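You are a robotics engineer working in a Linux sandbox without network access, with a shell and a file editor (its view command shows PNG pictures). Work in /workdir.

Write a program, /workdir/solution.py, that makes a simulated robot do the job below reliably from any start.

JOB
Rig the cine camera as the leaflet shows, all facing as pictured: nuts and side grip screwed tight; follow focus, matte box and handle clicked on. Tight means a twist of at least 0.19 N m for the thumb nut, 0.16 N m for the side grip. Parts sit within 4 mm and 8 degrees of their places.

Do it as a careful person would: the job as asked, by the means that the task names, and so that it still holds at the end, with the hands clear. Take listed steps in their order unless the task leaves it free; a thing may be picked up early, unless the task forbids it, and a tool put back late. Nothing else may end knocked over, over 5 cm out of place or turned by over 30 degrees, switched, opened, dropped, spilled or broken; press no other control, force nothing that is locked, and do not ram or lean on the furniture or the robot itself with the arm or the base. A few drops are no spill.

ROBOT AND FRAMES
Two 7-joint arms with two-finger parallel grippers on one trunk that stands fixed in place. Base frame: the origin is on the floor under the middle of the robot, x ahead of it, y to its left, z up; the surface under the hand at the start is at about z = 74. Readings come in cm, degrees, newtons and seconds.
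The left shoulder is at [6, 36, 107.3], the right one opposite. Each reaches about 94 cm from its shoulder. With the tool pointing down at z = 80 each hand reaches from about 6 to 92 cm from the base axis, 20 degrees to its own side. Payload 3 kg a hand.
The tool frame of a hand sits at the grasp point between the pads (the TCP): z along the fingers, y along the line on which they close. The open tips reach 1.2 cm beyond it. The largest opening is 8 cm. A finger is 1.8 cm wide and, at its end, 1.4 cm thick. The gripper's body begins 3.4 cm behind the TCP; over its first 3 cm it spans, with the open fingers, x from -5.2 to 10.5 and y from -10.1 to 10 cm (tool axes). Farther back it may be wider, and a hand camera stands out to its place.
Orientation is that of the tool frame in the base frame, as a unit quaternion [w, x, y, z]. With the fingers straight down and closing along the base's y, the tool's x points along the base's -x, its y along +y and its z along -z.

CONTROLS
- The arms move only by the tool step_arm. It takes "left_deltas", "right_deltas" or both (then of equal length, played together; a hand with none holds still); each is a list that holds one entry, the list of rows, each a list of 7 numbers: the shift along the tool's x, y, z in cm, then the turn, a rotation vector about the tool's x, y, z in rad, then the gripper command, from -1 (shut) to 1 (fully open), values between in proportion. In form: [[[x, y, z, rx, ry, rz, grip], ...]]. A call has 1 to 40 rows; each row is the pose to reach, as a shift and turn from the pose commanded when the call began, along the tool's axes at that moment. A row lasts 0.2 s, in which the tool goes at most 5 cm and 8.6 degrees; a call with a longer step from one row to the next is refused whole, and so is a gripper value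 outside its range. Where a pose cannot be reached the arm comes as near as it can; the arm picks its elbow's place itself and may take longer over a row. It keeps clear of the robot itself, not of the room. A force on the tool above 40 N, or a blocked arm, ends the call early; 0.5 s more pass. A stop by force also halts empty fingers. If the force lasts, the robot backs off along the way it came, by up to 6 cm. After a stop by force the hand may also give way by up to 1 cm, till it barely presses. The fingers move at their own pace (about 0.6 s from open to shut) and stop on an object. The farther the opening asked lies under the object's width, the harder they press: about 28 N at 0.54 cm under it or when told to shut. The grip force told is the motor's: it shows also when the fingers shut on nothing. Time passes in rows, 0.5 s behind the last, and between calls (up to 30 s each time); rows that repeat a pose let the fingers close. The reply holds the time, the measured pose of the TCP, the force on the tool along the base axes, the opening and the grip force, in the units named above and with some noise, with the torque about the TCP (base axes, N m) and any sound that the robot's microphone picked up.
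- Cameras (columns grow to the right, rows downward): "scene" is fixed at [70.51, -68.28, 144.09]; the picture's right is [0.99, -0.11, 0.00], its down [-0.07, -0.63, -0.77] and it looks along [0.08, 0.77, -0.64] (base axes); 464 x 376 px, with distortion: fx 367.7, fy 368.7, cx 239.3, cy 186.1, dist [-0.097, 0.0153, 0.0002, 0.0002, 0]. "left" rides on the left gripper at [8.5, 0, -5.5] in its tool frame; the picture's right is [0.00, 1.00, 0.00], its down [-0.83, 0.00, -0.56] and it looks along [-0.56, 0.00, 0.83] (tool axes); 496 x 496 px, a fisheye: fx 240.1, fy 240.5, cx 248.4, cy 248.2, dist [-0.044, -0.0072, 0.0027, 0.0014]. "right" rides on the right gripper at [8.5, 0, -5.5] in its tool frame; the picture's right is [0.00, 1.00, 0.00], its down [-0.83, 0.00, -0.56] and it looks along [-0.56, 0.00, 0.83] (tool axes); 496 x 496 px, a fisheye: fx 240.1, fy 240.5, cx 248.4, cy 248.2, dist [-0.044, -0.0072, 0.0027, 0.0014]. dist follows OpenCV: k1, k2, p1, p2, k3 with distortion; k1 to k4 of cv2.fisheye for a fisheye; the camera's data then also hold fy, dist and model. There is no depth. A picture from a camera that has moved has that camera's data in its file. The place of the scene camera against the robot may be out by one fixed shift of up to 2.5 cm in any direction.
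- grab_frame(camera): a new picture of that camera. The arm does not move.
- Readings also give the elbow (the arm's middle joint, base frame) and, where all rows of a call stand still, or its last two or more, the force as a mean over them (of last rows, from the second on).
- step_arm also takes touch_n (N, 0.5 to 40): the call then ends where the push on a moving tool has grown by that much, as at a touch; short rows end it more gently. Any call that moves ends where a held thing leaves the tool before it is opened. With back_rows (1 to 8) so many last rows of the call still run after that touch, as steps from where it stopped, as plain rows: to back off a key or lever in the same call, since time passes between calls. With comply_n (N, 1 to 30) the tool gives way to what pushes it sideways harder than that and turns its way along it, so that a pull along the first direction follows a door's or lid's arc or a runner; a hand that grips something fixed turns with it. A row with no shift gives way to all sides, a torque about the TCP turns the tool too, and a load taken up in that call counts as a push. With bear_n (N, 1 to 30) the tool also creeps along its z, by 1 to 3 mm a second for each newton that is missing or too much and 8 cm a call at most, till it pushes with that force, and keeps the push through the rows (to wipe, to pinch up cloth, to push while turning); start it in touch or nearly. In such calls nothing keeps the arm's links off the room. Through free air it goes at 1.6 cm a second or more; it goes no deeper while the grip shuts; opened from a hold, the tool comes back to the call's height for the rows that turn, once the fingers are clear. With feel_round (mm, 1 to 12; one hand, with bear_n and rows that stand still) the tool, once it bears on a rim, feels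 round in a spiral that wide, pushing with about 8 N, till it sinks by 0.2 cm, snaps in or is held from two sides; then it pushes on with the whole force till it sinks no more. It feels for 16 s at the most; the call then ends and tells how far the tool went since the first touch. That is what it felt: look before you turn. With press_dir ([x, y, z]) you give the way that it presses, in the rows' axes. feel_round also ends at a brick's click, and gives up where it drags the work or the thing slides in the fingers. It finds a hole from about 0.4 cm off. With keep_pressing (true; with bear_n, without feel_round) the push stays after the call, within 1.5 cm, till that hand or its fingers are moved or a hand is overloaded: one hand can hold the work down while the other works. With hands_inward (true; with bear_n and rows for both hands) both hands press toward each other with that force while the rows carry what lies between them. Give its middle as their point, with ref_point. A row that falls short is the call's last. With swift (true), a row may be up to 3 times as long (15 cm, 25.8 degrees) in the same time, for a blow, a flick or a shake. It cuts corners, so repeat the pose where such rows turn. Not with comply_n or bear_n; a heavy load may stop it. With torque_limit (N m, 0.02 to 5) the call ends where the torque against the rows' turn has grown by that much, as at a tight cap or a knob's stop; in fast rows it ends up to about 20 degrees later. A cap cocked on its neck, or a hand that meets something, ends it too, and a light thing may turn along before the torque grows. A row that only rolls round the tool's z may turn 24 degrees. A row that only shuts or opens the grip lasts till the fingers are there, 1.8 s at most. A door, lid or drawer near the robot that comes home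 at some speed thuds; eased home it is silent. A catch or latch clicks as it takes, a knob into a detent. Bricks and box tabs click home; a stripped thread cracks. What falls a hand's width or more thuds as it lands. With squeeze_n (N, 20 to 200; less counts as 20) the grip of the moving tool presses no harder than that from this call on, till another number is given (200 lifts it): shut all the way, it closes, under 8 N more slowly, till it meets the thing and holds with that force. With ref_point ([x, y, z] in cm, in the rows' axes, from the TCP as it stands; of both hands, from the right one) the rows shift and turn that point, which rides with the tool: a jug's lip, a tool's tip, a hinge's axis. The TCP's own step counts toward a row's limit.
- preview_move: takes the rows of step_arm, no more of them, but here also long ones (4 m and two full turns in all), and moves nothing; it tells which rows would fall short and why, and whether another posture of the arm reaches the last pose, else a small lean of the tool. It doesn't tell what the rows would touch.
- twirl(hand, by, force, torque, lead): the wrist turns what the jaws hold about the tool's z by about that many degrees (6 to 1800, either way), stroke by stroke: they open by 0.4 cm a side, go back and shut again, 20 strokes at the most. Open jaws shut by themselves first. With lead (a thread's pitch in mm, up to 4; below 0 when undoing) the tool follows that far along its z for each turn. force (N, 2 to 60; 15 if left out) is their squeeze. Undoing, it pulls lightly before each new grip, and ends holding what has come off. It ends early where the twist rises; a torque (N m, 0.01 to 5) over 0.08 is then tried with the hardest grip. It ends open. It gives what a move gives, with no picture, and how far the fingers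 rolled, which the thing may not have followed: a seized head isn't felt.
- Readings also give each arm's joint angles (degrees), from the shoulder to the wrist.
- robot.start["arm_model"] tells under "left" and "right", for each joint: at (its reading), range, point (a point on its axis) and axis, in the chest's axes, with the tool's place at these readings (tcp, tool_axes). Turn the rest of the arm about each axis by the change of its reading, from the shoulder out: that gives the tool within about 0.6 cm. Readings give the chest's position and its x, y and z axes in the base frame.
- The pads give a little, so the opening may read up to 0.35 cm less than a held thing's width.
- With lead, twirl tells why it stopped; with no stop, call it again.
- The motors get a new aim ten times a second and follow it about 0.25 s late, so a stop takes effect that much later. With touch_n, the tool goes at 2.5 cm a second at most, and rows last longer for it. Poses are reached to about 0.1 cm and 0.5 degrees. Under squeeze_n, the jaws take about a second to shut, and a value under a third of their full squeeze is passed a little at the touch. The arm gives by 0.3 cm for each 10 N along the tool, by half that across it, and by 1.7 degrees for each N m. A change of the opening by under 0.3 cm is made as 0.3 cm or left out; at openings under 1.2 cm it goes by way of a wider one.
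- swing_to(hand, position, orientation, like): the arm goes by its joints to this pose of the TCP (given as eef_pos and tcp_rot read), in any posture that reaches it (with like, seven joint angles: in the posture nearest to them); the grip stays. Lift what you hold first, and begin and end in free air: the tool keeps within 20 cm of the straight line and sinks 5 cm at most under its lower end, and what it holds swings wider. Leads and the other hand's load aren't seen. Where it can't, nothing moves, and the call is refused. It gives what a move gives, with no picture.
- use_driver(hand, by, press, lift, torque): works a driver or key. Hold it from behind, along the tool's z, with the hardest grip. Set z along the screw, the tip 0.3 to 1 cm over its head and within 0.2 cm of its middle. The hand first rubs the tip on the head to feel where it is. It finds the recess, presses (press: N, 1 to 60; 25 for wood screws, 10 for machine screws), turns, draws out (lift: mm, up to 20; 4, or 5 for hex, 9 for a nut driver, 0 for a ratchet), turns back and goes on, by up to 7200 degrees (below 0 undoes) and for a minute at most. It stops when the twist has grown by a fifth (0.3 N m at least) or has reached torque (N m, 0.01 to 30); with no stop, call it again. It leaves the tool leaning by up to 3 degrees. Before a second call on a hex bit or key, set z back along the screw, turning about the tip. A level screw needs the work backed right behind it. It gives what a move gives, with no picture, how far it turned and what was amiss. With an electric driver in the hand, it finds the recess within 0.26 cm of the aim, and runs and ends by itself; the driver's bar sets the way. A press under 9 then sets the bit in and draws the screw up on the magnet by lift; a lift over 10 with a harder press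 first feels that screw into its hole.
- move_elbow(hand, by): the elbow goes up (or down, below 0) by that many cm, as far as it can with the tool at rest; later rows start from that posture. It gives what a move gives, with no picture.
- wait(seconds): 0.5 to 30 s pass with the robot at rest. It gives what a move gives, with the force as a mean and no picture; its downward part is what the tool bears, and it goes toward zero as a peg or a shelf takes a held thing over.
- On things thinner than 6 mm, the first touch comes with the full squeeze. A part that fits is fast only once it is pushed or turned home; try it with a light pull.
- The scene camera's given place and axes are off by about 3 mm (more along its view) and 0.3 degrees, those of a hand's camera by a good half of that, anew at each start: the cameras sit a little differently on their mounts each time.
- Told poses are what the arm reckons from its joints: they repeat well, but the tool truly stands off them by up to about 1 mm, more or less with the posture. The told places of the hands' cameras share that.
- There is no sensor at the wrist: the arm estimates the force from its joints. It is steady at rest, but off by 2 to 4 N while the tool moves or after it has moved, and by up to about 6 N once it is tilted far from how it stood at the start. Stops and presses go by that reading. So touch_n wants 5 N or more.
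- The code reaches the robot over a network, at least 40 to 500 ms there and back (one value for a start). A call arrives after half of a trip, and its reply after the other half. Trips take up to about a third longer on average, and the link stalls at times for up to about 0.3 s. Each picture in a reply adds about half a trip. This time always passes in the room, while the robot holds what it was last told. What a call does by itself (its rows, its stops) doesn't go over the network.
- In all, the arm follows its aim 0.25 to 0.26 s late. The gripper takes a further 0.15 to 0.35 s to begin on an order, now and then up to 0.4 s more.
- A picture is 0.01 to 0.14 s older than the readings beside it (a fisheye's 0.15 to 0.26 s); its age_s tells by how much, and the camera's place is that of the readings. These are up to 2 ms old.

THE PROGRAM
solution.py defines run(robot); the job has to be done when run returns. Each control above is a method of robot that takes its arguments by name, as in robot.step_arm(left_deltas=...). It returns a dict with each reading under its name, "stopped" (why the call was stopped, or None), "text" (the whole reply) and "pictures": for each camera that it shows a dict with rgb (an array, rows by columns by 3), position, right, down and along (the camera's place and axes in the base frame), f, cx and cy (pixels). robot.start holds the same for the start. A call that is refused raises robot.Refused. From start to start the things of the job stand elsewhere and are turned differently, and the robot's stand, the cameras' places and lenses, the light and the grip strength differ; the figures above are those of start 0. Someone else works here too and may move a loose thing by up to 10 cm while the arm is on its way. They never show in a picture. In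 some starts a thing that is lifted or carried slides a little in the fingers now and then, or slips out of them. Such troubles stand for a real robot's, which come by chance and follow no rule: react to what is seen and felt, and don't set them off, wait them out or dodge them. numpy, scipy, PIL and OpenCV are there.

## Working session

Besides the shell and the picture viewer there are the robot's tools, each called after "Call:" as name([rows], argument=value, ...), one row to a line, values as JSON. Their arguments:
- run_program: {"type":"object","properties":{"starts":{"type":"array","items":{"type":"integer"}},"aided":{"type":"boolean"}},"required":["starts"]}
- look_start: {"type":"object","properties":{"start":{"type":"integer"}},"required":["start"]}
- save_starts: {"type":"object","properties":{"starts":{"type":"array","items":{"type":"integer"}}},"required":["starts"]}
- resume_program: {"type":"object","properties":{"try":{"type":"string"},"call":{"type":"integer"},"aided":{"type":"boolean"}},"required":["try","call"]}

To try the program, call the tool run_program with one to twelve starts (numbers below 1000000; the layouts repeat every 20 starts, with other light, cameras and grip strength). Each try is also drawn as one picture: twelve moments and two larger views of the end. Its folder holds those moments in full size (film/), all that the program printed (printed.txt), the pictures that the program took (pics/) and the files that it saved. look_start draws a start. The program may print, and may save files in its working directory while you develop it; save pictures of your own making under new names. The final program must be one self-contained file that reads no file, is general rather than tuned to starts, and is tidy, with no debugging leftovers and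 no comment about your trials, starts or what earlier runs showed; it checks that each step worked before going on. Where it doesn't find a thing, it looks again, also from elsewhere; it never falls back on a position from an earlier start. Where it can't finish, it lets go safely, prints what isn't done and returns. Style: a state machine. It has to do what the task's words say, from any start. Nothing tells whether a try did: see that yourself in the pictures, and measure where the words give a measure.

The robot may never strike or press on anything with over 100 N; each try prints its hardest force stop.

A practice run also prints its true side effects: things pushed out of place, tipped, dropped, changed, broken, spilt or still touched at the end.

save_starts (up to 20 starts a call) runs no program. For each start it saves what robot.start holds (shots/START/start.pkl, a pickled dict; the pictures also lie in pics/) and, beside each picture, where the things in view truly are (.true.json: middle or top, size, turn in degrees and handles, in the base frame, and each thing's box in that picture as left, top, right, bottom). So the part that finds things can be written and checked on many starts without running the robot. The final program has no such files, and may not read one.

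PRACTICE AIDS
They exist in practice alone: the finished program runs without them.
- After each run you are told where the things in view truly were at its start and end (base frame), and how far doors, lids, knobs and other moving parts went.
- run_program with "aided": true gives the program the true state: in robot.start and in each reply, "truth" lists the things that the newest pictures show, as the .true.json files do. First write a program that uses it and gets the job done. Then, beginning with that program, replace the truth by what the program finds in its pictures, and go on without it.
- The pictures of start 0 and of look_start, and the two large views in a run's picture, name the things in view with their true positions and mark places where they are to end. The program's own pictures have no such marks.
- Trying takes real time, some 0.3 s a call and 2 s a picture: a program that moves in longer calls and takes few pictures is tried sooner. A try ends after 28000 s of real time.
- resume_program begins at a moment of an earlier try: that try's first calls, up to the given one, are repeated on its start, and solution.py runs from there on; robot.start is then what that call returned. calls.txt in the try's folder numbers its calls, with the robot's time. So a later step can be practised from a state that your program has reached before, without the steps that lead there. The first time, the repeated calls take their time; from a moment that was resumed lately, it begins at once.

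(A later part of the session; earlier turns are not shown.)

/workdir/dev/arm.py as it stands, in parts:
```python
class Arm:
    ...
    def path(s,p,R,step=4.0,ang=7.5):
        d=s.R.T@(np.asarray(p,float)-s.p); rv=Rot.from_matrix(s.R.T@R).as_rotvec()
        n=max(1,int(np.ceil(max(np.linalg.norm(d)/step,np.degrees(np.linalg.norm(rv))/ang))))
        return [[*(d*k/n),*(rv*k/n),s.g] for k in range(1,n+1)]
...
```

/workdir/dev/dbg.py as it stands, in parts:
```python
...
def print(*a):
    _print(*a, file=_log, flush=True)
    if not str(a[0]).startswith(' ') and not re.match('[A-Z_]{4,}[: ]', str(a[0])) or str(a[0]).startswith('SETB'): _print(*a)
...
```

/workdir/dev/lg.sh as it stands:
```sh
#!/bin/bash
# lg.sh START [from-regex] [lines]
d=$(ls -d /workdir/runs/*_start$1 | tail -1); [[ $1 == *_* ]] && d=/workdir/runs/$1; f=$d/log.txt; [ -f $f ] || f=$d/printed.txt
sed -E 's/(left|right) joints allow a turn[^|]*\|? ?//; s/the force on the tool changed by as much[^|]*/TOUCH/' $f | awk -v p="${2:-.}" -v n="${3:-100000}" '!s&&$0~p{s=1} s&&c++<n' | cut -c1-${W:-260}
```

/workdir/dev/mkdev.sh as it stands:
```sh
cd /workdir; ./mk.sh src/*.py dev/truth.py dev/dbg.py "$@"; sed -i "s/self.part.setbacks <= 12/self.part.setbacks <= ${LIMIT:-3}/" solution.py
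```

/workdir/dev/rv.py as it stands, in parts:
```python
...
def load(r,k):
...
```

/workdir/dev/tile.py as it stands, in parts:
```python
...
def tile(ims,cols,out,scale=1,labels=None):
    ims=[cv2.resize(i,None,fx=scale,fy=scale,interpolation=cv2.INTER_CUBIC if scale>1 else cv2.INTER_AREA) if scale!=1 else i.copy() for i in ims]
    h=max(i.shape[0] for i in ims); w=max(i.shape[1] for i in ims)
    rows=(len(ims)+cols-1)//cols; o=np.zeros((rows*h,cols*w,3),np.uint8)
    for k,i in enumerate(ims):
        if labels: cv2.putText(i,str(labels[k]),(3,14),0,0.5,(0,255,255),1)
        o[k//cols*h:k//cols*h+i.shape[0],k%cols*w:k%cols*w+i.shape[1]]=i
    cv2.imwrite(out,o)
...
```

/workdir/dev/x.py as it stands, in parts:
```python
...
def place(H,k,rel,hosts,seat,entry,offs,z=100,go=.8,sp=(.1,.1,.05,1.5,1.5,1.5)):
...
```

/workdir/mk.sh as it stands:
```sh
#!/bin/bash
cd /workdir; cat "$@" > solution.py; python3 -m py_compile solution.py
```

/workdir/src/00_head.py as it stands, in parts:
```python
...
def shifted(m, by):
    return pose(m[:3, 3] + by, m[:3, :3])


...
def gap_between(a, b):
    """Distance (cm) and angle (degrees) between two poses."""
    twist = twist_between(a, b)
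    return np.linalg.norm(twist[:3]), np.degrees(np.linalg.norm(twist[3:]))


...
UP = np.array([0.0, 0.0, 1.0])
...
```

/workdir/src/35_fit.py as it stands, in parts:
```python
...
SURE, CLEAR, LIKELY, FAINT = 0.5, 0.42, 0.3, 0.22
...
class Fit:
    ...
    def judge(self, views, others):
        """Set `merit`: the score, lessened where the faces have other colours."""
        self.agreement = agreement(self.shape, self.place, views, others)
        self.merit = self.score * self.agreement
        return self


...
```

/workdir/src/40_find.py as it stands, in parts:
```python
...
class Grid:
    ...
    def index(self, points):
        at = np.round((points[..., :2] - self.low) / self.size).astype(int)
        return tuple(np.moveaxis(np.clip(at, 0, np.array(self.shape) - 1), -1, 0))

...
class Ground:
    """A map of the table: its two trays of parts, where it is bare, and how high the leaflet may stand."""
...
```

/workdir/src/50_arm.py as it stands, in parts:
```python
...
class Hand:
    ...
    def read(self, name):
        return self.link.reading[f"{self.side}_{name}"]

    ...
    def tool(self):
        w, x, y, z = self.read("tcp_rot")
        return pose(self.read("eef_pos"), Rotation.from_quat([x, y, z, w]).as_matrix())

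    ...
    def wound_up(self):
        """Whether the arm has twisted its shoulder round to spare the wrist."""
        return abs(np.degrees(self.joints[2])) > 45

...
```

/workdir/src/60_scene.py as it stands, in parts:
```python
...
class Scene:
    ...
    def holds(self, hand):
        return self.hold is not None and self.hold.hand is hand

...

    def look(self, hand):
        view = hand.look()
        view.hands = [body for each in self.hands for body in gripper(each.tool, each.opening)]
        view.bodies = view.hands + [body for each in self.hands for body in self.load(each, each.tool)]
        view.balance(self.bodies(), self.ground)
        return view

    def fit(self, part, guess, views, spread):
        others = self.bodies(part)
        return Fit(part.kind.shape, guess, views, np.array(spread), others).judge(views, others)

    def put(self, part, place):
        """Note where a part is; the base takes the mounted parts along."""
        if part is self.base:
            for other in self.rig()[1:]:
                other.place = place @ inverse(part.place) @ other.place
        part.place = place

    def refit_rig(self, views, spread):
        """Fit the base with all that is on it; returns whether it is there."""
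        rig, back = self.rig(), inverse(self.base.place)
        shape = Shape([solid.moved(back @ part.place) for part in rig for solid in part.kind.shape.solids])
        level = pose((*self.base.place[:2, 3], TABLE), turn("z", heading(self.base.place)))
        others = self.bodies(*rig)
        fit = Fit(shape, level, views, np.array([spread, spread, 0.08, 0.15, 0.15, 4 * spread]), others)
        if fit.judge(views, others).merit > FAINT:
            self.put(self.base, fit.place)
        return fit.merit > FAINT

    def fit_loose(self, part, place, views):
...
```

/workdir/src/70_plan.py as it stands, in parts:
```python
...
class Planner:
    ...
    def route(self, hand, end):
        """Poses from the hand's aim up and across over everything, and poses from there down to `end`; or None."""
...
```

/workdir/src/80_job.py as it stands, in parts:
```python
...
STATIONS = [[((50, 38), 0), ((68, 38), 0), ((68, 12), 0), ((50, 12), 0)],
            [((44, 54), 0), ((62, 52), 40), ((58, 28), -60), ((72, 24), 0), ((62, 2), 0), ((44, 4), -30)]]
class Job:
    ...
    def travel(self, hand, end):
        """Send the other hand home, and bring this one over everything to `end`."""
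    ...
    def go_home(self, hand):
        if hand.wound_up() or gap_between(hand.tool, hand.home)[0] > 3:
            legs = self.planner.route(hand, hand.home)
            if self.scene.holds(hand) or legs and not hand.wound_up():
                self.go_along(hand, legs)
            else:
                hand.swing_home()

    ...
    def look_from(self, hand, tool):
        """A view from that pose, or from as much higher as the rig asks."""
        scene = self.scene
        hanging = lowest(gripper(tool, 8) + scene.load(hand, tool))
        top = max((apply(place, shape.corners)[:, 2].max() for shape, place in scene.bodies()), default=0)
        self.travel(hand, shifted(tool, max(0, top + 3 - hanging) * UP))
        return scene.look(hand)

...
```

```bash
cd /workdir && W=220 dev/lg.sh 298 "#380 " 400 | grep -v " view " | grep -n "slip\|left the\|heard\|SET_DOWN\|PLAN\|Not done\|thud" | head -20; W=230 dev/lg.sh 298 | grep -B12 -A6 -m1 "slipped"
```

```text
4:   #385 t875 r n11  -> [67.99, -23.97, 103.06] w3.57 F[2, -1, 0] G0 Tz0.08 yaw-180 J25,17,-16,102,5,61,7 heard: thud | stopped in row 6 (left hand): the held thing left the tool; the commanded pose is now the measured on
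5:   #386 t876 l n1  -> [45.92, 47.05, 105.86] w0.00 F[0, -2, 0] G23 Tz0.05 yaw-180 J19,-27,-33,144,-16,60,-2 heard: thud
6:teal filter: it slipped out of the fingers
115:Not done: teal filter, orange filter, top plate, thumb nut, thumb nut, microphone, battery, top handle, field monitor
   #375 view 97 left
   #376 t860 l n14  -> [68.04, 12.05, 103.04] w2.49 F[1, -1, -1] G29 Tz0.03 yaw180 J32,23,-13,94,6,63,18 
   #377 view 98 left
   #378 t863 l n11  -> [49.98, 12.02, 102.97] w2.49 F[-1, 0, 0] G29 Tz0.21 yaw180 J38,-5,-9,131,-1,54,29 
   #379 view 99 left
   #380 t868 l n17  -> [45.92, 47.05, 105.86] w2.49 F[0, 1, -2] G29 Tz0.17 yaw-180 J19,-27,-33,144,-16,60,-2 
   #381 t870 r n8  -> [49.98, -37.98, 102.99] w3.57 F[-1, -2, 1] G0 Tz0.10 yaw-180 J19,-16,-21,142,-7,54,3 
   #382 view 100 right
   #383 t873 r n9  -> [68.0, -37.91, 102.84] w3.57 F[0, 0, 1] G0 Tz0.05 yaw-180 J18,16,-21,105,7,60,-6 
   #384 view 101 right
   #385 t875 r n11  -> [67.99, -23.97, 103.06] w3.57 F[2, -1, 0] G0 Tz0.08 yaw-180 J25,17,-16,102,5,61,7 heard: thud | stopped in row 6 (left hand): the held thing left the tool; the commanded pose is now the measured one
   #386 t876 l n1  -> [45.92, 47.05, 105.86] w0.00 F[0, -2, 0] G23 Tz0.05 yaw-180 J19,-27,-33,144,-16,60,-2 heard: thud
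teal filter: it slipped out of the fingers
RECOVER: teal filter t876 cpu134
SURVEY: teal filter t876 cpu134
   #387 t879 r n13  -> [45.92, -46.99, 106.01] w3.57 F[1, -1, 0] G0 Tz0.11 yaw180 J11,-25,-25,144,-12,60,-5 
   #388 t882 l n8  -> [50.09, 38.0, 103.04] w0.00 F[2, -2, 0] G23 Tz0.00 yaw-180 J26,-18,-28,142,-10,54,5 
   #389 view 102 left
   #390 t884 l n9  -> [68.09, 38.07, 103.12] w0.00 F[1, -1, 1] G23 Tz0.02 yaw-180 J24,16,-28,106,9,60,-8 
```

```bash
cd /workdir && export OMP_NUM_THREADS=1 OPENBLAS_NUM_THREADS=1 && sed -n 1,125p src/40_find.py; ls dev/*.pkl | head -30
```

```text
# ---------------------------------------------------------------- finding things on the table

class Grid:
    """Square cells over a level rectangle."""

    def __init__(self, low, high, size):
        self.low, self.size = np.array(low, float), size
        self.cells = np.stack(np.meshgrid(*(np.arange(a, b, size) for a, b in zip(low, high)), indexing="ij"), -1)
        self.shape = self.cells.shape[:2]

    def points(self, z):
        return np.dstack([self.cells, np.full(self.shape, z)])

    def index(self, points):
        at = np.round((points[..., :2] - self.low) / self.size).astype(int)
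        return tuple(np.moveaxis(np.clip(at, 0, np.array(self.shape) - 1), -1, 0))

    def footprint(self, bodies, margin=0.0):
        covered = np.zeros(self.shape, np.uint8)
        for shape, place in bodies:
            for solid in shape.solids:
                at = np.round((apply(place, solid.corners)[:, 1::-1] - self.low[::-1]) / self.size).astype(np.int32)
                cv2.fillConvexPoly(covered, cv2.convexHull(at), 1)
        return distance_transform_edt(covered == 0) * self.size <= margin if bodies else covered > 0


def disc(radius):
    return cv2.getStructuringElement(cv2.MORPH_ELLIPSE, (2 * radius + 1,) * 2)


def opened(mask, radius):
    return cv2.morphologyEx(mask.astype(np.uint8), cv2.MORPH_OPEN, disc(radius)) > 0


def closed(mask, radius):
    return ~opened(~mask, radius)


def largest(mask):
    _, labels, stats, _ = cv2.connectedComponentsWithStats(mask.astype(np.uint8))
    areas = stats[:, cv2.CC_STAT_AREA]
    return mask & (areas[labels] >= areas[1:].max(initial=0))


class Ground:
    """A map of the table: its two trays of parts, where it is bare, and how high the leaflet may stand."""

    def __init__(self, views, bodies):
        self.grid = grid = Grid((20, -80), (115, 80), 0.7)
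        light, red, blue, rough = self.mosaic(views, bodies)
        covered = grid.footprint(bodies, 2.5)
        grey = covered | (np.abs(light + 0.35) < 0.22)
        self.rims = [(TRAY_RIM, place) for place in self.find_trays(views, bodies, rough, grey)]
        floors = [(TRAY_FLOOR, place) for _, place in self.rims]
        self.in_tray, near_tray = grid.footprint(floors), grid.footprint(floors, 0.8)
        pale = (np.abs(light) < 0.35) & (np.abs(red) < 0.15) & (np.abs(blue) < 0.15)
        plain = (pale & (rough < 0.02)) | covered
        joined = largest(opened(plain | grid.footprint(floors, 3), 3))
        bare = closed(opened(joined & plain & ~near_tray, 3), 2) & ~near_tray
        self.top = binary_fill_holes(closed(opened(pale, 2) | self.in_tray, 14))
        paper = (cv2.blur(rough, (5, 5)) > 0.015) & (cv2.blur(light, (7, 7)) > -0.25) & (red < 0.1)
        paper = closed(largest(opened(paper & ~bare & ~near_tray, 4)), 12)
        self.tall = np.clip(1.7 * (distance_transform_edt(paper) * grid.size - 1), 0, 27)
        self.inland = (distance_transform_edt(self.top) * grid.size > 2.5) & (self.tall < 5)
        self.room = distance_transform_edt(bare & ~paper) * grid.size

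    def mosaic(self, views, bodies):
        """Each cell's tones and roughness, over the views that show it."""
        cells = self.grid.points(TABLE + 0.4)
        total, weight = np.zeros(self.grid.shape + (4,)), np.zeros(self.grid.shape + (1,))
        for view in views:
            rays, pixels = unit(cells - view.place[:3, 3]), view.project(cells)
            hidden = cast(view.bodies + bodies, view.place[:3, 3], rays.reshape(-1, 3))[1].reshape(self.grid.shape) >= 0
            worth = rays[..., 2] ** 4 * view.shows(pixels, 10) * (cv2.dilate(hidden.astype(np.uint8), disc(1)) == 0)
            tones = view.tones(cv2.GaussianBlur(view.rgb, (0, 0), 1.3))
            rough = cv2.blur(np.hypot(*np.gradient(tones[..., 0])), (3, 3))
            total += worth[..., None] * view.sample(np.dstack([tones, rough]), pixels)
            weight += worth[..., None]
        return np.moveaxis(np.where(weight > 0, total / (weight + 1e-9), (-1, 0, 0, 0)), -1, 0)

    def find_trays(self, views, bodies, rough, grey):
        """The places of the two trays: a rough line round a grey floor."""
        stencil = Grid((-21, -21), (21.1, 21.1), self.grid.size)
        yaws, votes = np.arange(-90, 90, 2), []
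        for yaw in yaws:
            out = (np.abs(stencil.cells @ turn("z", yaw)[:2, :2]) - TRAY_FLOOR.high[:2] + 0.2).max(-1)
            ridge = np.exp(-(out / 0.6) ** 2) - 0.25 * np.exp(-(out / 2.0) ** 2)
            floor = cv2.filter2D(1.0 * grey, -1, (out < 0) / (out < 0).sum(), borderType=cv2.BORDER_CONSTANT)
            votes.append(cv2.filter2D(np.minimum(rough, 0.05), -1, ridge) * floor ** 2)
        votes = np.array(votes)
        for _ in range(2):
            k, i, j = np.unravel_index(votes.argmax(), votes.shape)
            guess = pose((*self.grid.cells[i, j], TABLE), turn("z", yaws[k]))
            votes[:, np.linalg.norm(self.grid.cells - guess[:2, 3], axis=-1) < 35] = 0
            yield Fit(TRAY_RIM, guess, views, np.array([0.3, 0.3, 0.01, 0.01, 0.01, 1]), bodies).place

    def headroom(self, bodies):
        """How far the bodies stay above the leaflet."""
        points = np.vstack([apply(place, shape.wire) for shape, place in bodies])
        tall = self.tall[self.grid.index(points)]
        return np.min((points[:, 2] - TABLE - tall)[tall > 0], initial=np.inf)

    def level(self, point):
        """The height of what lies under a point: the table, or a tray's floor."""
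        return TABLE + 0.4 * self.in_tray[self.grid.index(point)]

    def margin(self, points):
        """How far the points lie inside the bare part of the table."""
        return self.room[self.grid.index(points)].min(-1)


def nearest_views(views, point):
    seeing = [view for view in views if view.sees(point)]
    return sorted(seeing, key=lambda view: np.linalg.norm(view.place[:3, 3] - point))[:4]


def pattern(kind, place):
    """What a part at that place shows from above, as points with their paint or their edge's bearing."""
    key, shape = place.tobytes(), kind.shape
    if key not in kind.patterns:
        random = np.random.default_rng(0)
        inner = [random.dirichlet(np.full(len(solid.corners), 0.2), 6 + int(12 * solid.radius)) @ solid.corners
                 for solid in shape.solids]
dev/col1.pkl
dev/fit1.pkl
dev/found20.pkl
dev/found22.pkl
dev/found23.pkl
dev/found24.pkl
dev/found28.pkl
dev/found29.pkl
dev/found30.pkl
dev/found32.pkl
dev/found33.pkl
dev/found35.pkl
dev/found38.pkl
dev/found39.pkl
dev/stock20.pkl
dev/stock22.pkl
dev/stock23.pkl
dev/stock24.pkl
dev/stock28.pkl
dev/stock29.pkl
dev/stock30.pkl
dev/stock32.pkl
dev/stock33.pkl
dev/stock35.pkl
dev/stock38.pkl
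dev/stock39.pkl
```

```bash
cd /workdir && export OMP_NUM_THREADS=1 OPENBLAS_NUM_THREADS=1 && cat > dev/t33.py <<'EOF'
from rv import *
ims=[]
for r in sys.argv[1:]:
    V=[load(r,k) for k in range(8)]; P=load(r,8).parts
    g=Ground(V,[p.body for p in P if p.place is not None])
    im=np.zeros(g.grid.shape+(3,),np.uint8); im[g.top]=(120,120,120); im[g.room>0]=(200,200,200); im[g.in_tray]=(160,130,100); im[g.tall>0]=(0,0,200)
    for x,y in [(46,47),(46,-47)]+[(x,s*y) for st in STATIONS for (x,y),_ in st for s in (1,-1)]:
        i,j=g.grid.index(np.array([x,y])); im[i-1:i+1,j-1:j+1]=(0,255,0)
    xs=g.grid.cells[g.top]; print(r,[ (y,round(xs[np.abs(xs[:,1]-y)<1][:,0].min()),round(xs[np.abs(xs[:,1]-y)<1][:,0].max())) for y in (-50,-25,0,25,50)], xs[:,1].min(), xs[:,1].max(), [np.round(p[:2,3]) for _,p in g.rims])
    ims.append(cv2.resize(im[::-1,::-1],None,fx=2,fy=2,interpolation=0))
tile(ims,3,'v/a.png')
EOF
python3 dev/t33.py 298 293 291 290 289 284 281 045_start68 206 211 210 200
```

```text
298 [(-50, 48, 114), (-25, 49, 114), (0, 48, 114), (25, 48, 114), (50, 48, 114)] -80.0 79.60000000000065 [array([ 68., -20.]), array([67., 40.])]
293 [(-50, 43, 114), (-25, 43, 114), (0, 43, 114), (25, 43, 114), (50, 42, 114)] -80.0 79.60000000000065 [array([62., 25.]), array([ 62., -35.])]
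291 [(-50, 38, 114), (-25, 38, 114), (0, 38, 114), (25, 38, 112), (50, 38, 114)] -80.0 79.60000000000065 [array([57., 25.]), array([ 57., -35.])]
290 [(-50, 53, 114), (-25, 54, 114), (0, 54, 114), (25, 53, 114), (50, 51, 114)] -80.0 79.60000000000065 [array([ 73., -20.]), array([71., 39.])]
289 [(-50, 33, 114), (-25, 33, 114), (0, 33, 98), (25, 33, 114), (50, 33, 114)] -80.0 79.60000000000065 [array([52., 21.]), array([ 53., -39.])]
284 [(-50, 43, 114), (-25, 43, 114), (0, 44, 114), (25, 43, 109), (50, 43, 114)] -80.0 79.60000000000065 [array([ 63., -27.]), array([61., 29.])]
281 [(-50, 38, 114), (-25, 38, 114), (0, 38, 103), (25, 38, 114), (50, 37, 114)] -80.0 79.60000000000065 [array([57., 21.]), array([ 58., -38.])]
045_start68 [(-50, 38, 114), (-25, 39, 114), (0, 38, 114), (25, 38, 100), (50, 38, 114)] -80.0 79.60000000000065 [array([ 59., -19.]), array([57., 40.])]Traceback (most recent call last):
  File "/workdir/dev/t33.py", line 4, in <module>
    V=[load(r,k) for k in range(8)]; P=load(r,8).parts
       ~~~~^^^^^
  File "/workdir/dev/rv.py", line 6, in load
    d=pickle.load(open(f'{rdir(r)}/view{k:03d}.pkl','rb')); v=View.__new__(View)
                  ~~~~^^^^^^^^^^^^^^^^^^^^^^^^^^^^^^^^^^^
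FileNotFoundError: [Errno 2] No such file or directory: '/workdir/runs/042_start206/view000.pkl'
```

View /workdir/v/a.png

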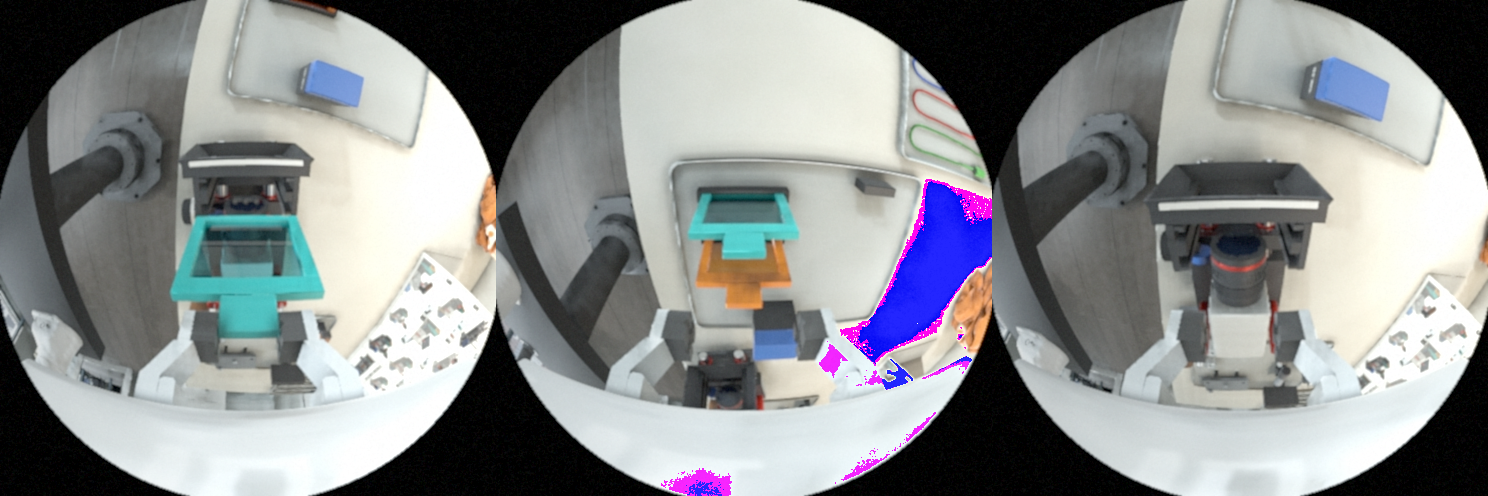

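```bash
cd /workdir && cat > /tmp/a33.py <<'EOF'
import re,glob,pickle,numpy as np,os
out={}
for f in sorted(glob.glob('/workdir/runs/0[2-4]*/log.txt')):
    d=os.path.dirname(f); s=int(d.split('start')[1]); 
    if int(f.split('/')[3][:3])<26 or not os.path.exists(d+'/view020.pkl') or not os.path.exists(d+'/view000.pkl'): continue
    try: v=pickle.load(open(d+'/view020.pkl','rb'))
    except: continue
    trays={}
    for k in range(8):
        for t in pickle.load(open(d+'/view%03d.pkl'%k,'rb'))['truth']:
            if 'tray' in t['name']: trays[t['name']+str(t['centre'][1]>0)]=np.round(t['centre'][:2])
    B=v['parts'][0]
    out[s%20]=(os.path.basename(d),np.round(B[:2,3]).tolist(),round(np.degrees(np.arctan2(B[1,0],B[0,0]))),[x.tolist() for x in trays.values()])
for k in sorted(out):
    o=out[k]; print(k,*o, 'from edge', o[1][0]-(np.mean([t[0] for t in o[3]])-19) if o[3] else '')
EOF
python3 /tmp/a33.py
```

```text
0 040_start200 [63.0, 8.0] -80 [] from edge 
1 045_start281 [54.0, -7.0] -90 [] from edge 
2 037_start202 [54.0, -1.0] -90 [] from edge 
3 039_start203 [56.0, -7.0] -90 [] from edge 
4 045_start284 [59.0, 2.0] -90 [] from edge 
5 038_start205 [54.0, 4.0] -90 [] from edge 
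6 041_start206 [56.0, 5.0] -90 [] from edge 
7 039_start207 [56.0, -4.0] -90 [] from edge 
8 045_start68 [53.0, 10.0] -90 [] from edge 
9 045_start289 [54.0, -7.0] -90 [] from edge 
10 045_start290 [63.0, 10.0] -80 [] from edge 
11 045_start291 [54.0, -6.0] -90 [] from edge 
12 037_start252 [61.0, -3.0] -90 [] from edge 
13 045_start293 [56.0, -4.0] -90 [] from edge 
14 038_start214 [54.0, -6.0] -90 [] from edge 
15 028_start15 [61.0, 1.0] -90 [] from edge 
16 038_start216 [54.0, 5.0] -90 [] from edge 
17 037_start277 [54.0, 10.0] -90 [] from edge 
18 045_start298 [59.0, 10.0] -80 [] from edge 
19 028_start19 [54.0, 1.0] -90 [] from edge 
```

```bash
cd /workdir && cp -r src /tmp/src_bak12 && python3 - <<'EOF'
import re
def sub(f,a,b):
    s=open(f).read(); assert s.count(a)==1,(f,a,s.count(a)); open(f,'w').write(s.replace(a,b))
sub('src/60_scene.py','''        if fit.judge(views, others).merit > FAINT:
            self.put(self.base, fit.place)
        return fit.merit > FAINT
''','''        there = fit.score > CLEAR or fit.judge(views, others).merit > FAINT
        if there:
            self.put(self.base, fit.place)
        return there
''')
sub('src/60_scene.py','''    def look(self, hand):
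''','''    def kept_in(self, hand, tool):
        """That pose or, for a hand with a load, one as much farther ahead as keeps the load well over the table."""
        short = min(place[0, 3] for _, place in self.ground.rims) - 3 - tool[0, 3] if self.holds(hand) else 0
        return shifted(tool, np.array([max(0, short), 0, 0]))

    def look(self, hand):
''')
sub('src/80_job.py','''        if hand.wound_up() or gap_between(hand.tool, hand.home)[0] > 3:
            legs = self.planner.route(hand, hand.home)
''','''        home = self.scene.kept_in(hand, hand.home)
        if hand.wound_up() or gap_between(hand.tool, home)[0] > 3:
            legs = self.planner.route(hand, home)
''')
sub('src/80_job.py','''        self.travel(hand, shifted(tool, max(0, top + 3 - hanging) * UP))
''','''        self.travel(hand, scene.kept_in(hand, shifted(tool, max(0, top + 3 - hanging) * UP)))
''')
EOF
cat dev/fake.py dev/drop.py; grep -n "def shifted" -A3 src/00_head.py; cat dev/truth.py | head -30
```

```text
# ---- dev only: a wrong belief about the rig, and a hold that seems lost while the part is still pinched
_along = Job.go_along
def along(self, hand, legs):
    if 'caught' not in DBG:
        rng = DBG['rng'] = np.random.default_rng(int(abs(sum(self.link.robot.start['left_joint angles'])) * 10 + self.link.robot.start['pictures']['left']['f'] * 10))
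        DBG['caught'] = {int(i): rng.uniform(0.15, 0.9) for i in rng.choice([1, 2, 3, 7, 9, 12, 13, 14, 15], 2, replace=False)}
        DBG['shifts'] = {int(rng.choice([3, 5, 6])), int(rng.choice([8, 10, 13, 15]))}
        print('caught', {self.scene.parts[i].name: round(s, 2) for i, s in DBG['caught'].items()}, 'shifts', [self.scene.parts[i].name for i in DBG['shifts']])
    i = self.scene.parts.index(self.part)
    if legs and self.scene.holds(hand) and i in DBG['caught']:
        share = DBG['caught'].pop(i); across = legs[0]
        hand.play(across[:max(1, int(share * len(across)))])
        self.scene.hold.width += 1
        self.check_hold()
    return _along(self, hand, legs)
Job.go_along = along
_bring = Job.bring
def bring(self):
    i = self.scene.parts.index(self.part)
    if i in DBG['shifts'] and self.move.mounts:
        DBG['shifts'].remove(i); rng = DBG['rng']; B = self.scene.base.place
        way = turn('z', rng.uniform(0, 360)) @ (rng.uniform(3, 10), 0, 0)
        self.scene.put(self.scene.base, pose(B[:3, 3] + way, turn('z', rng.uniform(-20, 20)) @ B[:3, :3]))
        print('shifted belief', way.round(1))
    return _bring(self)
Job.bring = bring


# ---- dev only: let two parts fall on the way
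_along = Job.go_along
def along(self, hand, legs):
    if 'drops' not in DBG:
        rng = np.random.default_rng(int(abs(sum(self.link.robot.start['left_joint angles'])) * 10 + self.link.robot.start['pictures']['left']['f'] * 10))
        DBG['drops'] = {int(i): rng.uniform(0.15, 0.8) for i in rng.choice(DROPS, 2, replace=False)}
        print('drops', {self.scene.parts[i].name: round(s, 2) for i, s in DBG['drops'].items()})
    i = self.scene.parts.index(self.part)
    if legs and self.scene.holds(hand) and i in DBG['drops']:
        share = DBG['drops'].pop(i); across = legs[0]
        hand.play(across[:max(1, int(share * len(across)))])
        asked = hand.asked
        hand.open_to(0 if self.move.pinch.inside else 8); hand.open_to(asked)
        print('dropped', self.part.name, np.round(hand.tool[:3, 3], 1))
        self.check_hold()
    return _along(self, hand, legs)
Job.go_along = along
DROPS = [2, 3, 4, 7, 8, 10, 11, 12, 14, 15]
47:def shifted(m, by):
48-    return pose(m[:3, 3] + by, m[:3, :3])
49-
50-
# dev only: poses from the practice truth
TRUE_NAMES={'rod base':'base','cine camera':'camera','orange filter frame':'orange','teal filter frame':'teal','brick battery':'battery','top plate':'plate','cage post':'post','camera microphone':'mic','field monitor':'monitor','follow focus':'focus','matte box':'matte','thumb nut':'nut','side grip':'grip','top handle':'handle'}
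TRUE_CENTRE={'base':(0.15,-1.8,6.5),'camera':(-2.68,-0.03,3.5),'orange':(0,0,5.2),'teal':(0,0,5.2),'battery':(0,0,3.6),'plate':(0,0,0.9),'post':(0,0,3.6),'mic':(-0.15,0,2.0),'monitor':(0,0,3.6),'focus':(0,-1.6,2.63),'matte':(0.05,0,5.3),'nut':(0,0,0.75),'grip':(0,0,4.4),'handle':(-2.93,0,3.0)}
def true_poses(things):
    out=[]
    for t in things:
        k=TRUE_NAMES.get(t['name'])
        if k: out.append((k,pose(t['centre'],turn('z',t['yaw']))@pose(-np.array(TRUE_CENTRE[k])),t['tilt']))
    return out
```

```bash
cd /workdir && LIMIT=12 bash dev/mkdev.sh dev/fake.py && wc -l solution.py
```

```text
2444 solution.py
```

Call:
run_program(starts=[298,290,289,293], aided=true)

```text
start 298: the program ran to its end; ended at 1578 s after 709 calls; force stops 1, the hardest at 40 N; side effects: none; picture: runs/046_start298/film.png
truly, at the start (base frame, cm): rod base middle [81.5, 11.0, 80.5], turned 104.0 degrees; cine camera middle [75.7, 37.3, 77.9], turned -170.0 degrees; orange filter frame middle [60.0, 44.5, 79.6], turned -90.0 degrees; teal filter frame middle [60.0, 49.0, 79.6], turned -90.0 degrees; brick battery middle [64.0, 32.2, 78.0], turned -90.0 degrees; top plate middle [61.9, -27.4, 76.1], turned 101.0 degrees; cage post middle [67.3, -11.2, 78.0], turned -90.0 degrees; cage post middle [67.3, -16.2, 78.0], turned -90.0 degrees; camera microphone middle [72.8, -17.8, 76.4], turned -90.0 degrees; field monitor middle [75.3, -27.2, 78.0], turned -90.0 degrees; follow focus middle [59.1, 40.2, 76.0], turned -10.0 degrees; matte box middle [73.5, 48.8, 79.7], turned -90.0 degrees; thumb nut middle [57.3, -11.3, 75.1], turned 90.0 degrees; thumb nut middle [57.3, -16.8, 75.1], turned 90.0 degrees; side grip middle [62.3, -13.8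, 78.8], turned 90.0 degrees; top handle middle [78.3, -13.2, 77.4], turned -90.0 degrees
truly, at the end (base frame, cm): rod base middle [56.7, 9.7, 80.5], turned -80.0 degrees; cine camera middle [58.4, 10.5, 81.5], turned -80.0 degrees; orange filter frame middle [56.7, 20.7, 83.8], turned -80.0 degrees; teal filter frame middle [56.9, 19.0, 83.8], turned -80.0 degrees; brick battery middle [60.2, -0.2, 81.6], turned -81.0 degrees; top plate middle [58.9, 7.5, 86.1], turned -80.0 degrees; cage post middle [63.4, 6.2, 81.6], turned -53.0 degrees; cage post middle [55.1, 4.8, 81.6], turned -107.0 degrees; camera microphone middle [62.4, 10.7, 88.0], turned -80.0 degrees; field monitor middle [59.2, 5.4, 94.6], turned -80.0 degrees; follow focus middle [56.1, 14.7, 78.6], turned -80.0 degrees; matte box middle [56.7, 20.7, 81.3], turned -80.0 degrees; thumb nut middle [63.4, 6.2, 86.7], turned 11.0 degrees; thumb nut middle [55.1, 4.8, 86.7], turned 66.0 degrees; side grip middle [52.9, -1.8, 79.4], turned 100.0 degrees; top handle middle [58.8, 8.3, 89.0], turned -80.0 degrees
caught {'cage post': 0.37, 'microphone': 0.9} shifts ['thumb nut', 'cage post']
shifted belief [2.9 2.7 0. ]
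cage post: it slipped out of the fingers
shifted belief [-3.6  4.8  0. ]
thumb nut: the rig is no longer where it was seen
thumb nut: it doesn't come tight
microphone: it slipped out of the fingers
The camera is rigged.
SETBACKS {'cage post': 1, 'thumb nut': 2, 'microphone': 1} t 1578 cpu 228 views 126

start 290: the program ran to its end; ended at 1402 s after 646 calls; force stops 0; side effects: none; picture: runs/046_start290/film.png
truly, at the start (base frame, cm): rod base middle [72.9, 8.8, 80.5], turned 94.0 degrees; cine camera middle [79.8, 36.0, 77.9], turned -85.0 degrees; orange filter frame middle [63.6, 42.8, 79.6], turned -85.0 degrees; teal filter frame middle [63.3, 47.3, 79.6], turned -85.0 degrees; brick battery middle [68.7, 30.9, 78.0], turned -85.0 degrees; top plate middle [66.7, -28.3, 76.1], turned -89.0 degrees; cage post middle [72.2, -11.1, 78.0], turned -89.0 degrees; cage post middle [72.3, -16.1, 78.0], turned -89.0 degrees; camera microphone middle [77.9, -17.6, 76.4], turned -89.0 degrees; field monitor middle [80.6, -26.9, 78.0], turned -89.0 degrees; follow focus middle [65.2, 36.4, 77.0], turned -85.0 degrees; matte box middle [76.7, 48.2, 79.7], turned -85.0 degrees; thumb nut middle [62.2, -11.3, 75.1], turned 91.0 degrees; thumb nut middle [62.3, -16.8, 75.1], turned 91.0 degrees; side grip middle [67.3, -13.7, 78.8], turned 91.0 degrees; top handle middle [83.3, -12.9, 77.4], turned -89.0 degrees
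truly, at the end (base frame, cm): rod base middle [61.5, 9.6, 80.5], turned -80.0 degrees; cine camera middle [63.3, 10.4, 81.5], turned -80.0 degrees; orange filter frame middle [61.5, 20.6, 83.8], turned -80.0 degrees; teal filter frame middle [61.8, 18.9, 83.8], turned -80.0 degrees; brick battery middle [65.1, -0.4, 81.6], turned -80.0 degrees; top plate middle [63.8, 7.4, 86.1], turned -80.0 degrees; cage post middle [68.2, 6.1, 81.6], turned -52.0 degrees; cage post middle [59.9, 4.6, 81.6], turned -79.0 degrees; camera microphone middle [67.3, 10.7, 88.0], turned -81.0 degrees; field monitor middle [64.1, 5.4, 94.6], turned -80.0 degrees; follow focus middle [60.9, 14.5, 78.6], turned -80.0 degrees; matte box middle [61.5, 20.5, 81.3], turned -80.0 degrees; thumb nut middle [68.2, 6.1, 86.7], turned 2.0 degrees; thumb nut middle [60.0, 4.6, 86.7], turned 63.0 degrees; side grip middle [57.7, -1.9, 79.4], turned 134.0 degrees; top handle middle [63.6, 8.3, 89.0], turned -80.0 degrees
caught {'top plate': 0.37, 'side grip': 0.6} shifts ['cage post', 'battery']
side grip: it slipped out of the fingers
shifted belief [7.5 1.4 0. ]
cage post: the rig is no longer where it was seen
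top plate: it slipped out of the fingers
shifted belief [7.3 2.9 0. ]
battery: the rig is no longer where it was seen
The camera is rigged.
SETBACKS {'side grip': 1, 'cage post': 1, 'top plate': 1, 'battery': 1} t 1402 cpu 147 views 126

start 289: the program ran to its end; ended at 1535 s after 698 calls; force stops 0; side effects: none; picture: runs/046_start289/film.png
truly, at the start (base frame, cm): rod base middle [59.7, -8.8, 80.5], turned 101.0 degrees; cine camera middle [60.5, 16.3, 77.9], turned -90.0 degrees; orange filter frame middle [45.0, 24.5, 79.6], turned -90.0 degrees; teal filter frame middle [45.0, 29.0, 79.6], turned -90.0 degrees; brick battery middle [49.0, 12.2, 78.0], turned -90.0 degrees; top plate middle [49.6, -46.7, 76.1], turned -72.0 degrees; cage post middle [52.0, -31.0, 78.0], turned -85.0 degrees; cage post middle [52.5, -35.9, 78.0], turned -85.0 degrees; camera microphone middle [58.1, -37.1, 76.4], turned -85.0 degrees; field monitor middle [61.4, -46.2, 78.0], turned -85.0 degrees; follow focus middle [43.2, 36.0, 75.5], turned 73.0 degrees; matte box middle [58.5, 28.8, 79.7], turned -90.0 degrees; thumb nut middle [42.1, -31.8, 75.1], turned 95.0 degrees; thumb nut middle [42.5, -37.3, 75.1], turned 95.0 degrees; side grip middle [47.3, -33.9, 78.8], turned 95.0 degrees; top handle middle [63.2, -32.0, 77.4], turned -85.0 degrees
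truly, at the end (base frame, cm): rod base middle [51.9, -7.5, 80.5], turned -91.0 degrees; cine camera middle [53.7, -7.0, 81.5], turned -91.0 degrees; orange filter frame middle [53.8, 3.3, 83.8], turned -90.0 degrees; teal filter frame middle [53.8, 1.5, 83.8], turned -90.0 degrees; brick battery middle [53.6, -18.0, 81.6], turned -91.0 degrees; top plate middle [53.7, -10.1, 86.1], turned -91.0 degrees; cage post middle [57.8, -12.2, 81.6], turned -57.0 degrees; cage post middle [49.4, -12.1, 81.6], turned -85.0 degrees; camera microphone middle [57.7, -7.6, 88.0], turned -91.0 degrees; field monitor middle [53.6, -12.2, 94.6], turned -90.0 degrees; follow focus middle [52.2, -2.6, 78.6], turned -91.0 degrees; matte box middle [53.8, 3.2, 81.3], turned -91.0 degrees; thumb nut middle [49.4, -12.1, 86.7], turned 87.0 degrees; thumb nut middle [57.8, -12.2, 86.7], turned 87.0 degrees; side grip middle [46.1, -18.2, 79.4], turned 5.0 degrees; top handle middle [53.7, -9.3, 89.0], turned -90.0 degrees
caught {'microphone': 0.18, 'side grip': 0.58} shifts ['orange filter', 'cine camera']
side grip: it slipped out of the fingers
shifted belief [4.7 6.6 0. ]
cine camera: the rig is no longer where it was seen
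shifted belief [-4. -5.  0.]
orange filter: the rig is no longer where it was seen
microphone: it slipped out of the fingers
top handle: it slipped out of the fingers
The camera is rigged.
SETBACKS {'side grip': 1, 'cine camera': 1, 'orange filter': 1, 'microphone': 1, 'top handle': 1} t 1535 cpu 175 views 141

start 293: the program ran to its end; ended at 1701 s after 625 calls; force stops 0; side effects: none; picture: runs/046_start293/film.png
truly, at the start (base frame, cm): rod base middle [56.8, -4.3, 80.5], turned 42.0 degrees; cine camera middle [70.5, 21.3, 77.9], turned -90.0 degrees; orange filter frame middle [55.0, 29.5, 79.6], turned -90.0 degrees; teal filter frame middle [55.0, 34.0, 79.6], turned -90.0 degrees; brick battery middle [59.0, 17.2, 78.0], turned -90.0 degrees; top plate middle [54.7, -48.4, 75.8], turned -123.0 degrees; cage post middle [61.5, -27.0, 78.0], turned -90.0 degrees; cage post middle [61.5, -32.0, 78.0], turned -90.0 degrees; camera microphone middle [67.0, -33.6, 76.4], turned -90.0 degrees; field monitor middle [69.5, -43.0, 78.0], turned -90.0 degrees; follow focus middle [55.9, 23.0, 77.0], turned -90.0 degrees; matte box middle [72.9, 33.2, 79.7], turned -78.0 degrees; thumb nut middle [51.5, -27.0, 75.1], turned 90.0 degrees; thumb nut middle [51.5, -32.5, 75.1], turned 90.0 degrees; side grip middle [56.5, -29.5, 78.8], turned 90.0 degrees; top handle middle [72.5, -29.0, 77.4], turned -90.0 degrees
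truly, at the end (base frame, cm): rod base middle [53.9, -4.6, 80.5], turned -90.0 degrees; cine camera middle [55.8, -4.2, 81.5], turned -90.0 degrees; orange filter frame middle [55.0, 29.5, 79.6], turned -90.0 degrees; teal filter frame middle [70.2, -13.0, 74.3], turned 54.0 degrees; brick battery middle [58.5, 46.2, 77.6], turned -90.0 degrees; top plate middle [54.7, -48.5, 75.8], turned -123.0 degrees; cage post middle [60.0, -9.2, 81.6], turned -62.0 degrees; cage post middle [51.6, -9.3, 81.6], turned -90.0 degrees; camera microphone middle [67.0, -33.6, 76.4], turned -90.0 degrees; field monitor middle [69.5, -43.0, 78.0], turned -90.0 degrees; follow focus middle [54.2, 0.3, 78.6], turned -89.0 degrees; matte box middle [71.7, -9.2, 76.8], turned 64.0 degrees; thumb nut middle [51.5, -27.0, 75.1], turned 90.0 degrees; thumb nut middle [51.5, -32.5, 75.1], turned 90.0 degrees; side grip middle [48.3, -15.4, 79.4], turned 90.0 degrees; top handle middle [72.5, -29.0, 77.4], turned -90.0 degrees
caught {'follow focus': 0.48, 'teal filter': 0.82} shifts ['battery', 'matte box']
follow focus: it slipped out of the fingers
shifted belief [-3.5 -7.   0. ]
matte box: the left hand was held up: stopped in row 8 (left hand): the force on the tool changed by as much as was asked; the commanded pose now lies on the row's line, as far along as the tool got
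teal filter: it slipped out of the fingers
teal filter: it didn't stay where it was set down
teal filter: the fingers met something on the way to it
teal filter: the fingers met something on the way to it
teal filter: the fingers met something on the way to it
teal filter: the fingers met something on the way to it
teal filter: the fingers met something on the way to it
teal filter: the fingers met something on the way to it
teal filter: the fingers met something on the way to it
teal filter: the fingers met something on the way to it
teal filter: the fingers met something on the way to it
teal filter: the fingers met something on the way to it
teal filter: the fingers met something on the way to it
Not done: teal filter, orange filter, top plate, thumb nut, thumb nut, microphone, battery, top handle, field monitor
SETBACKS {'follow focus': 1, 'matte box': 1, 'teal filter': 13} t 1701 cpu 1234 views 174
```

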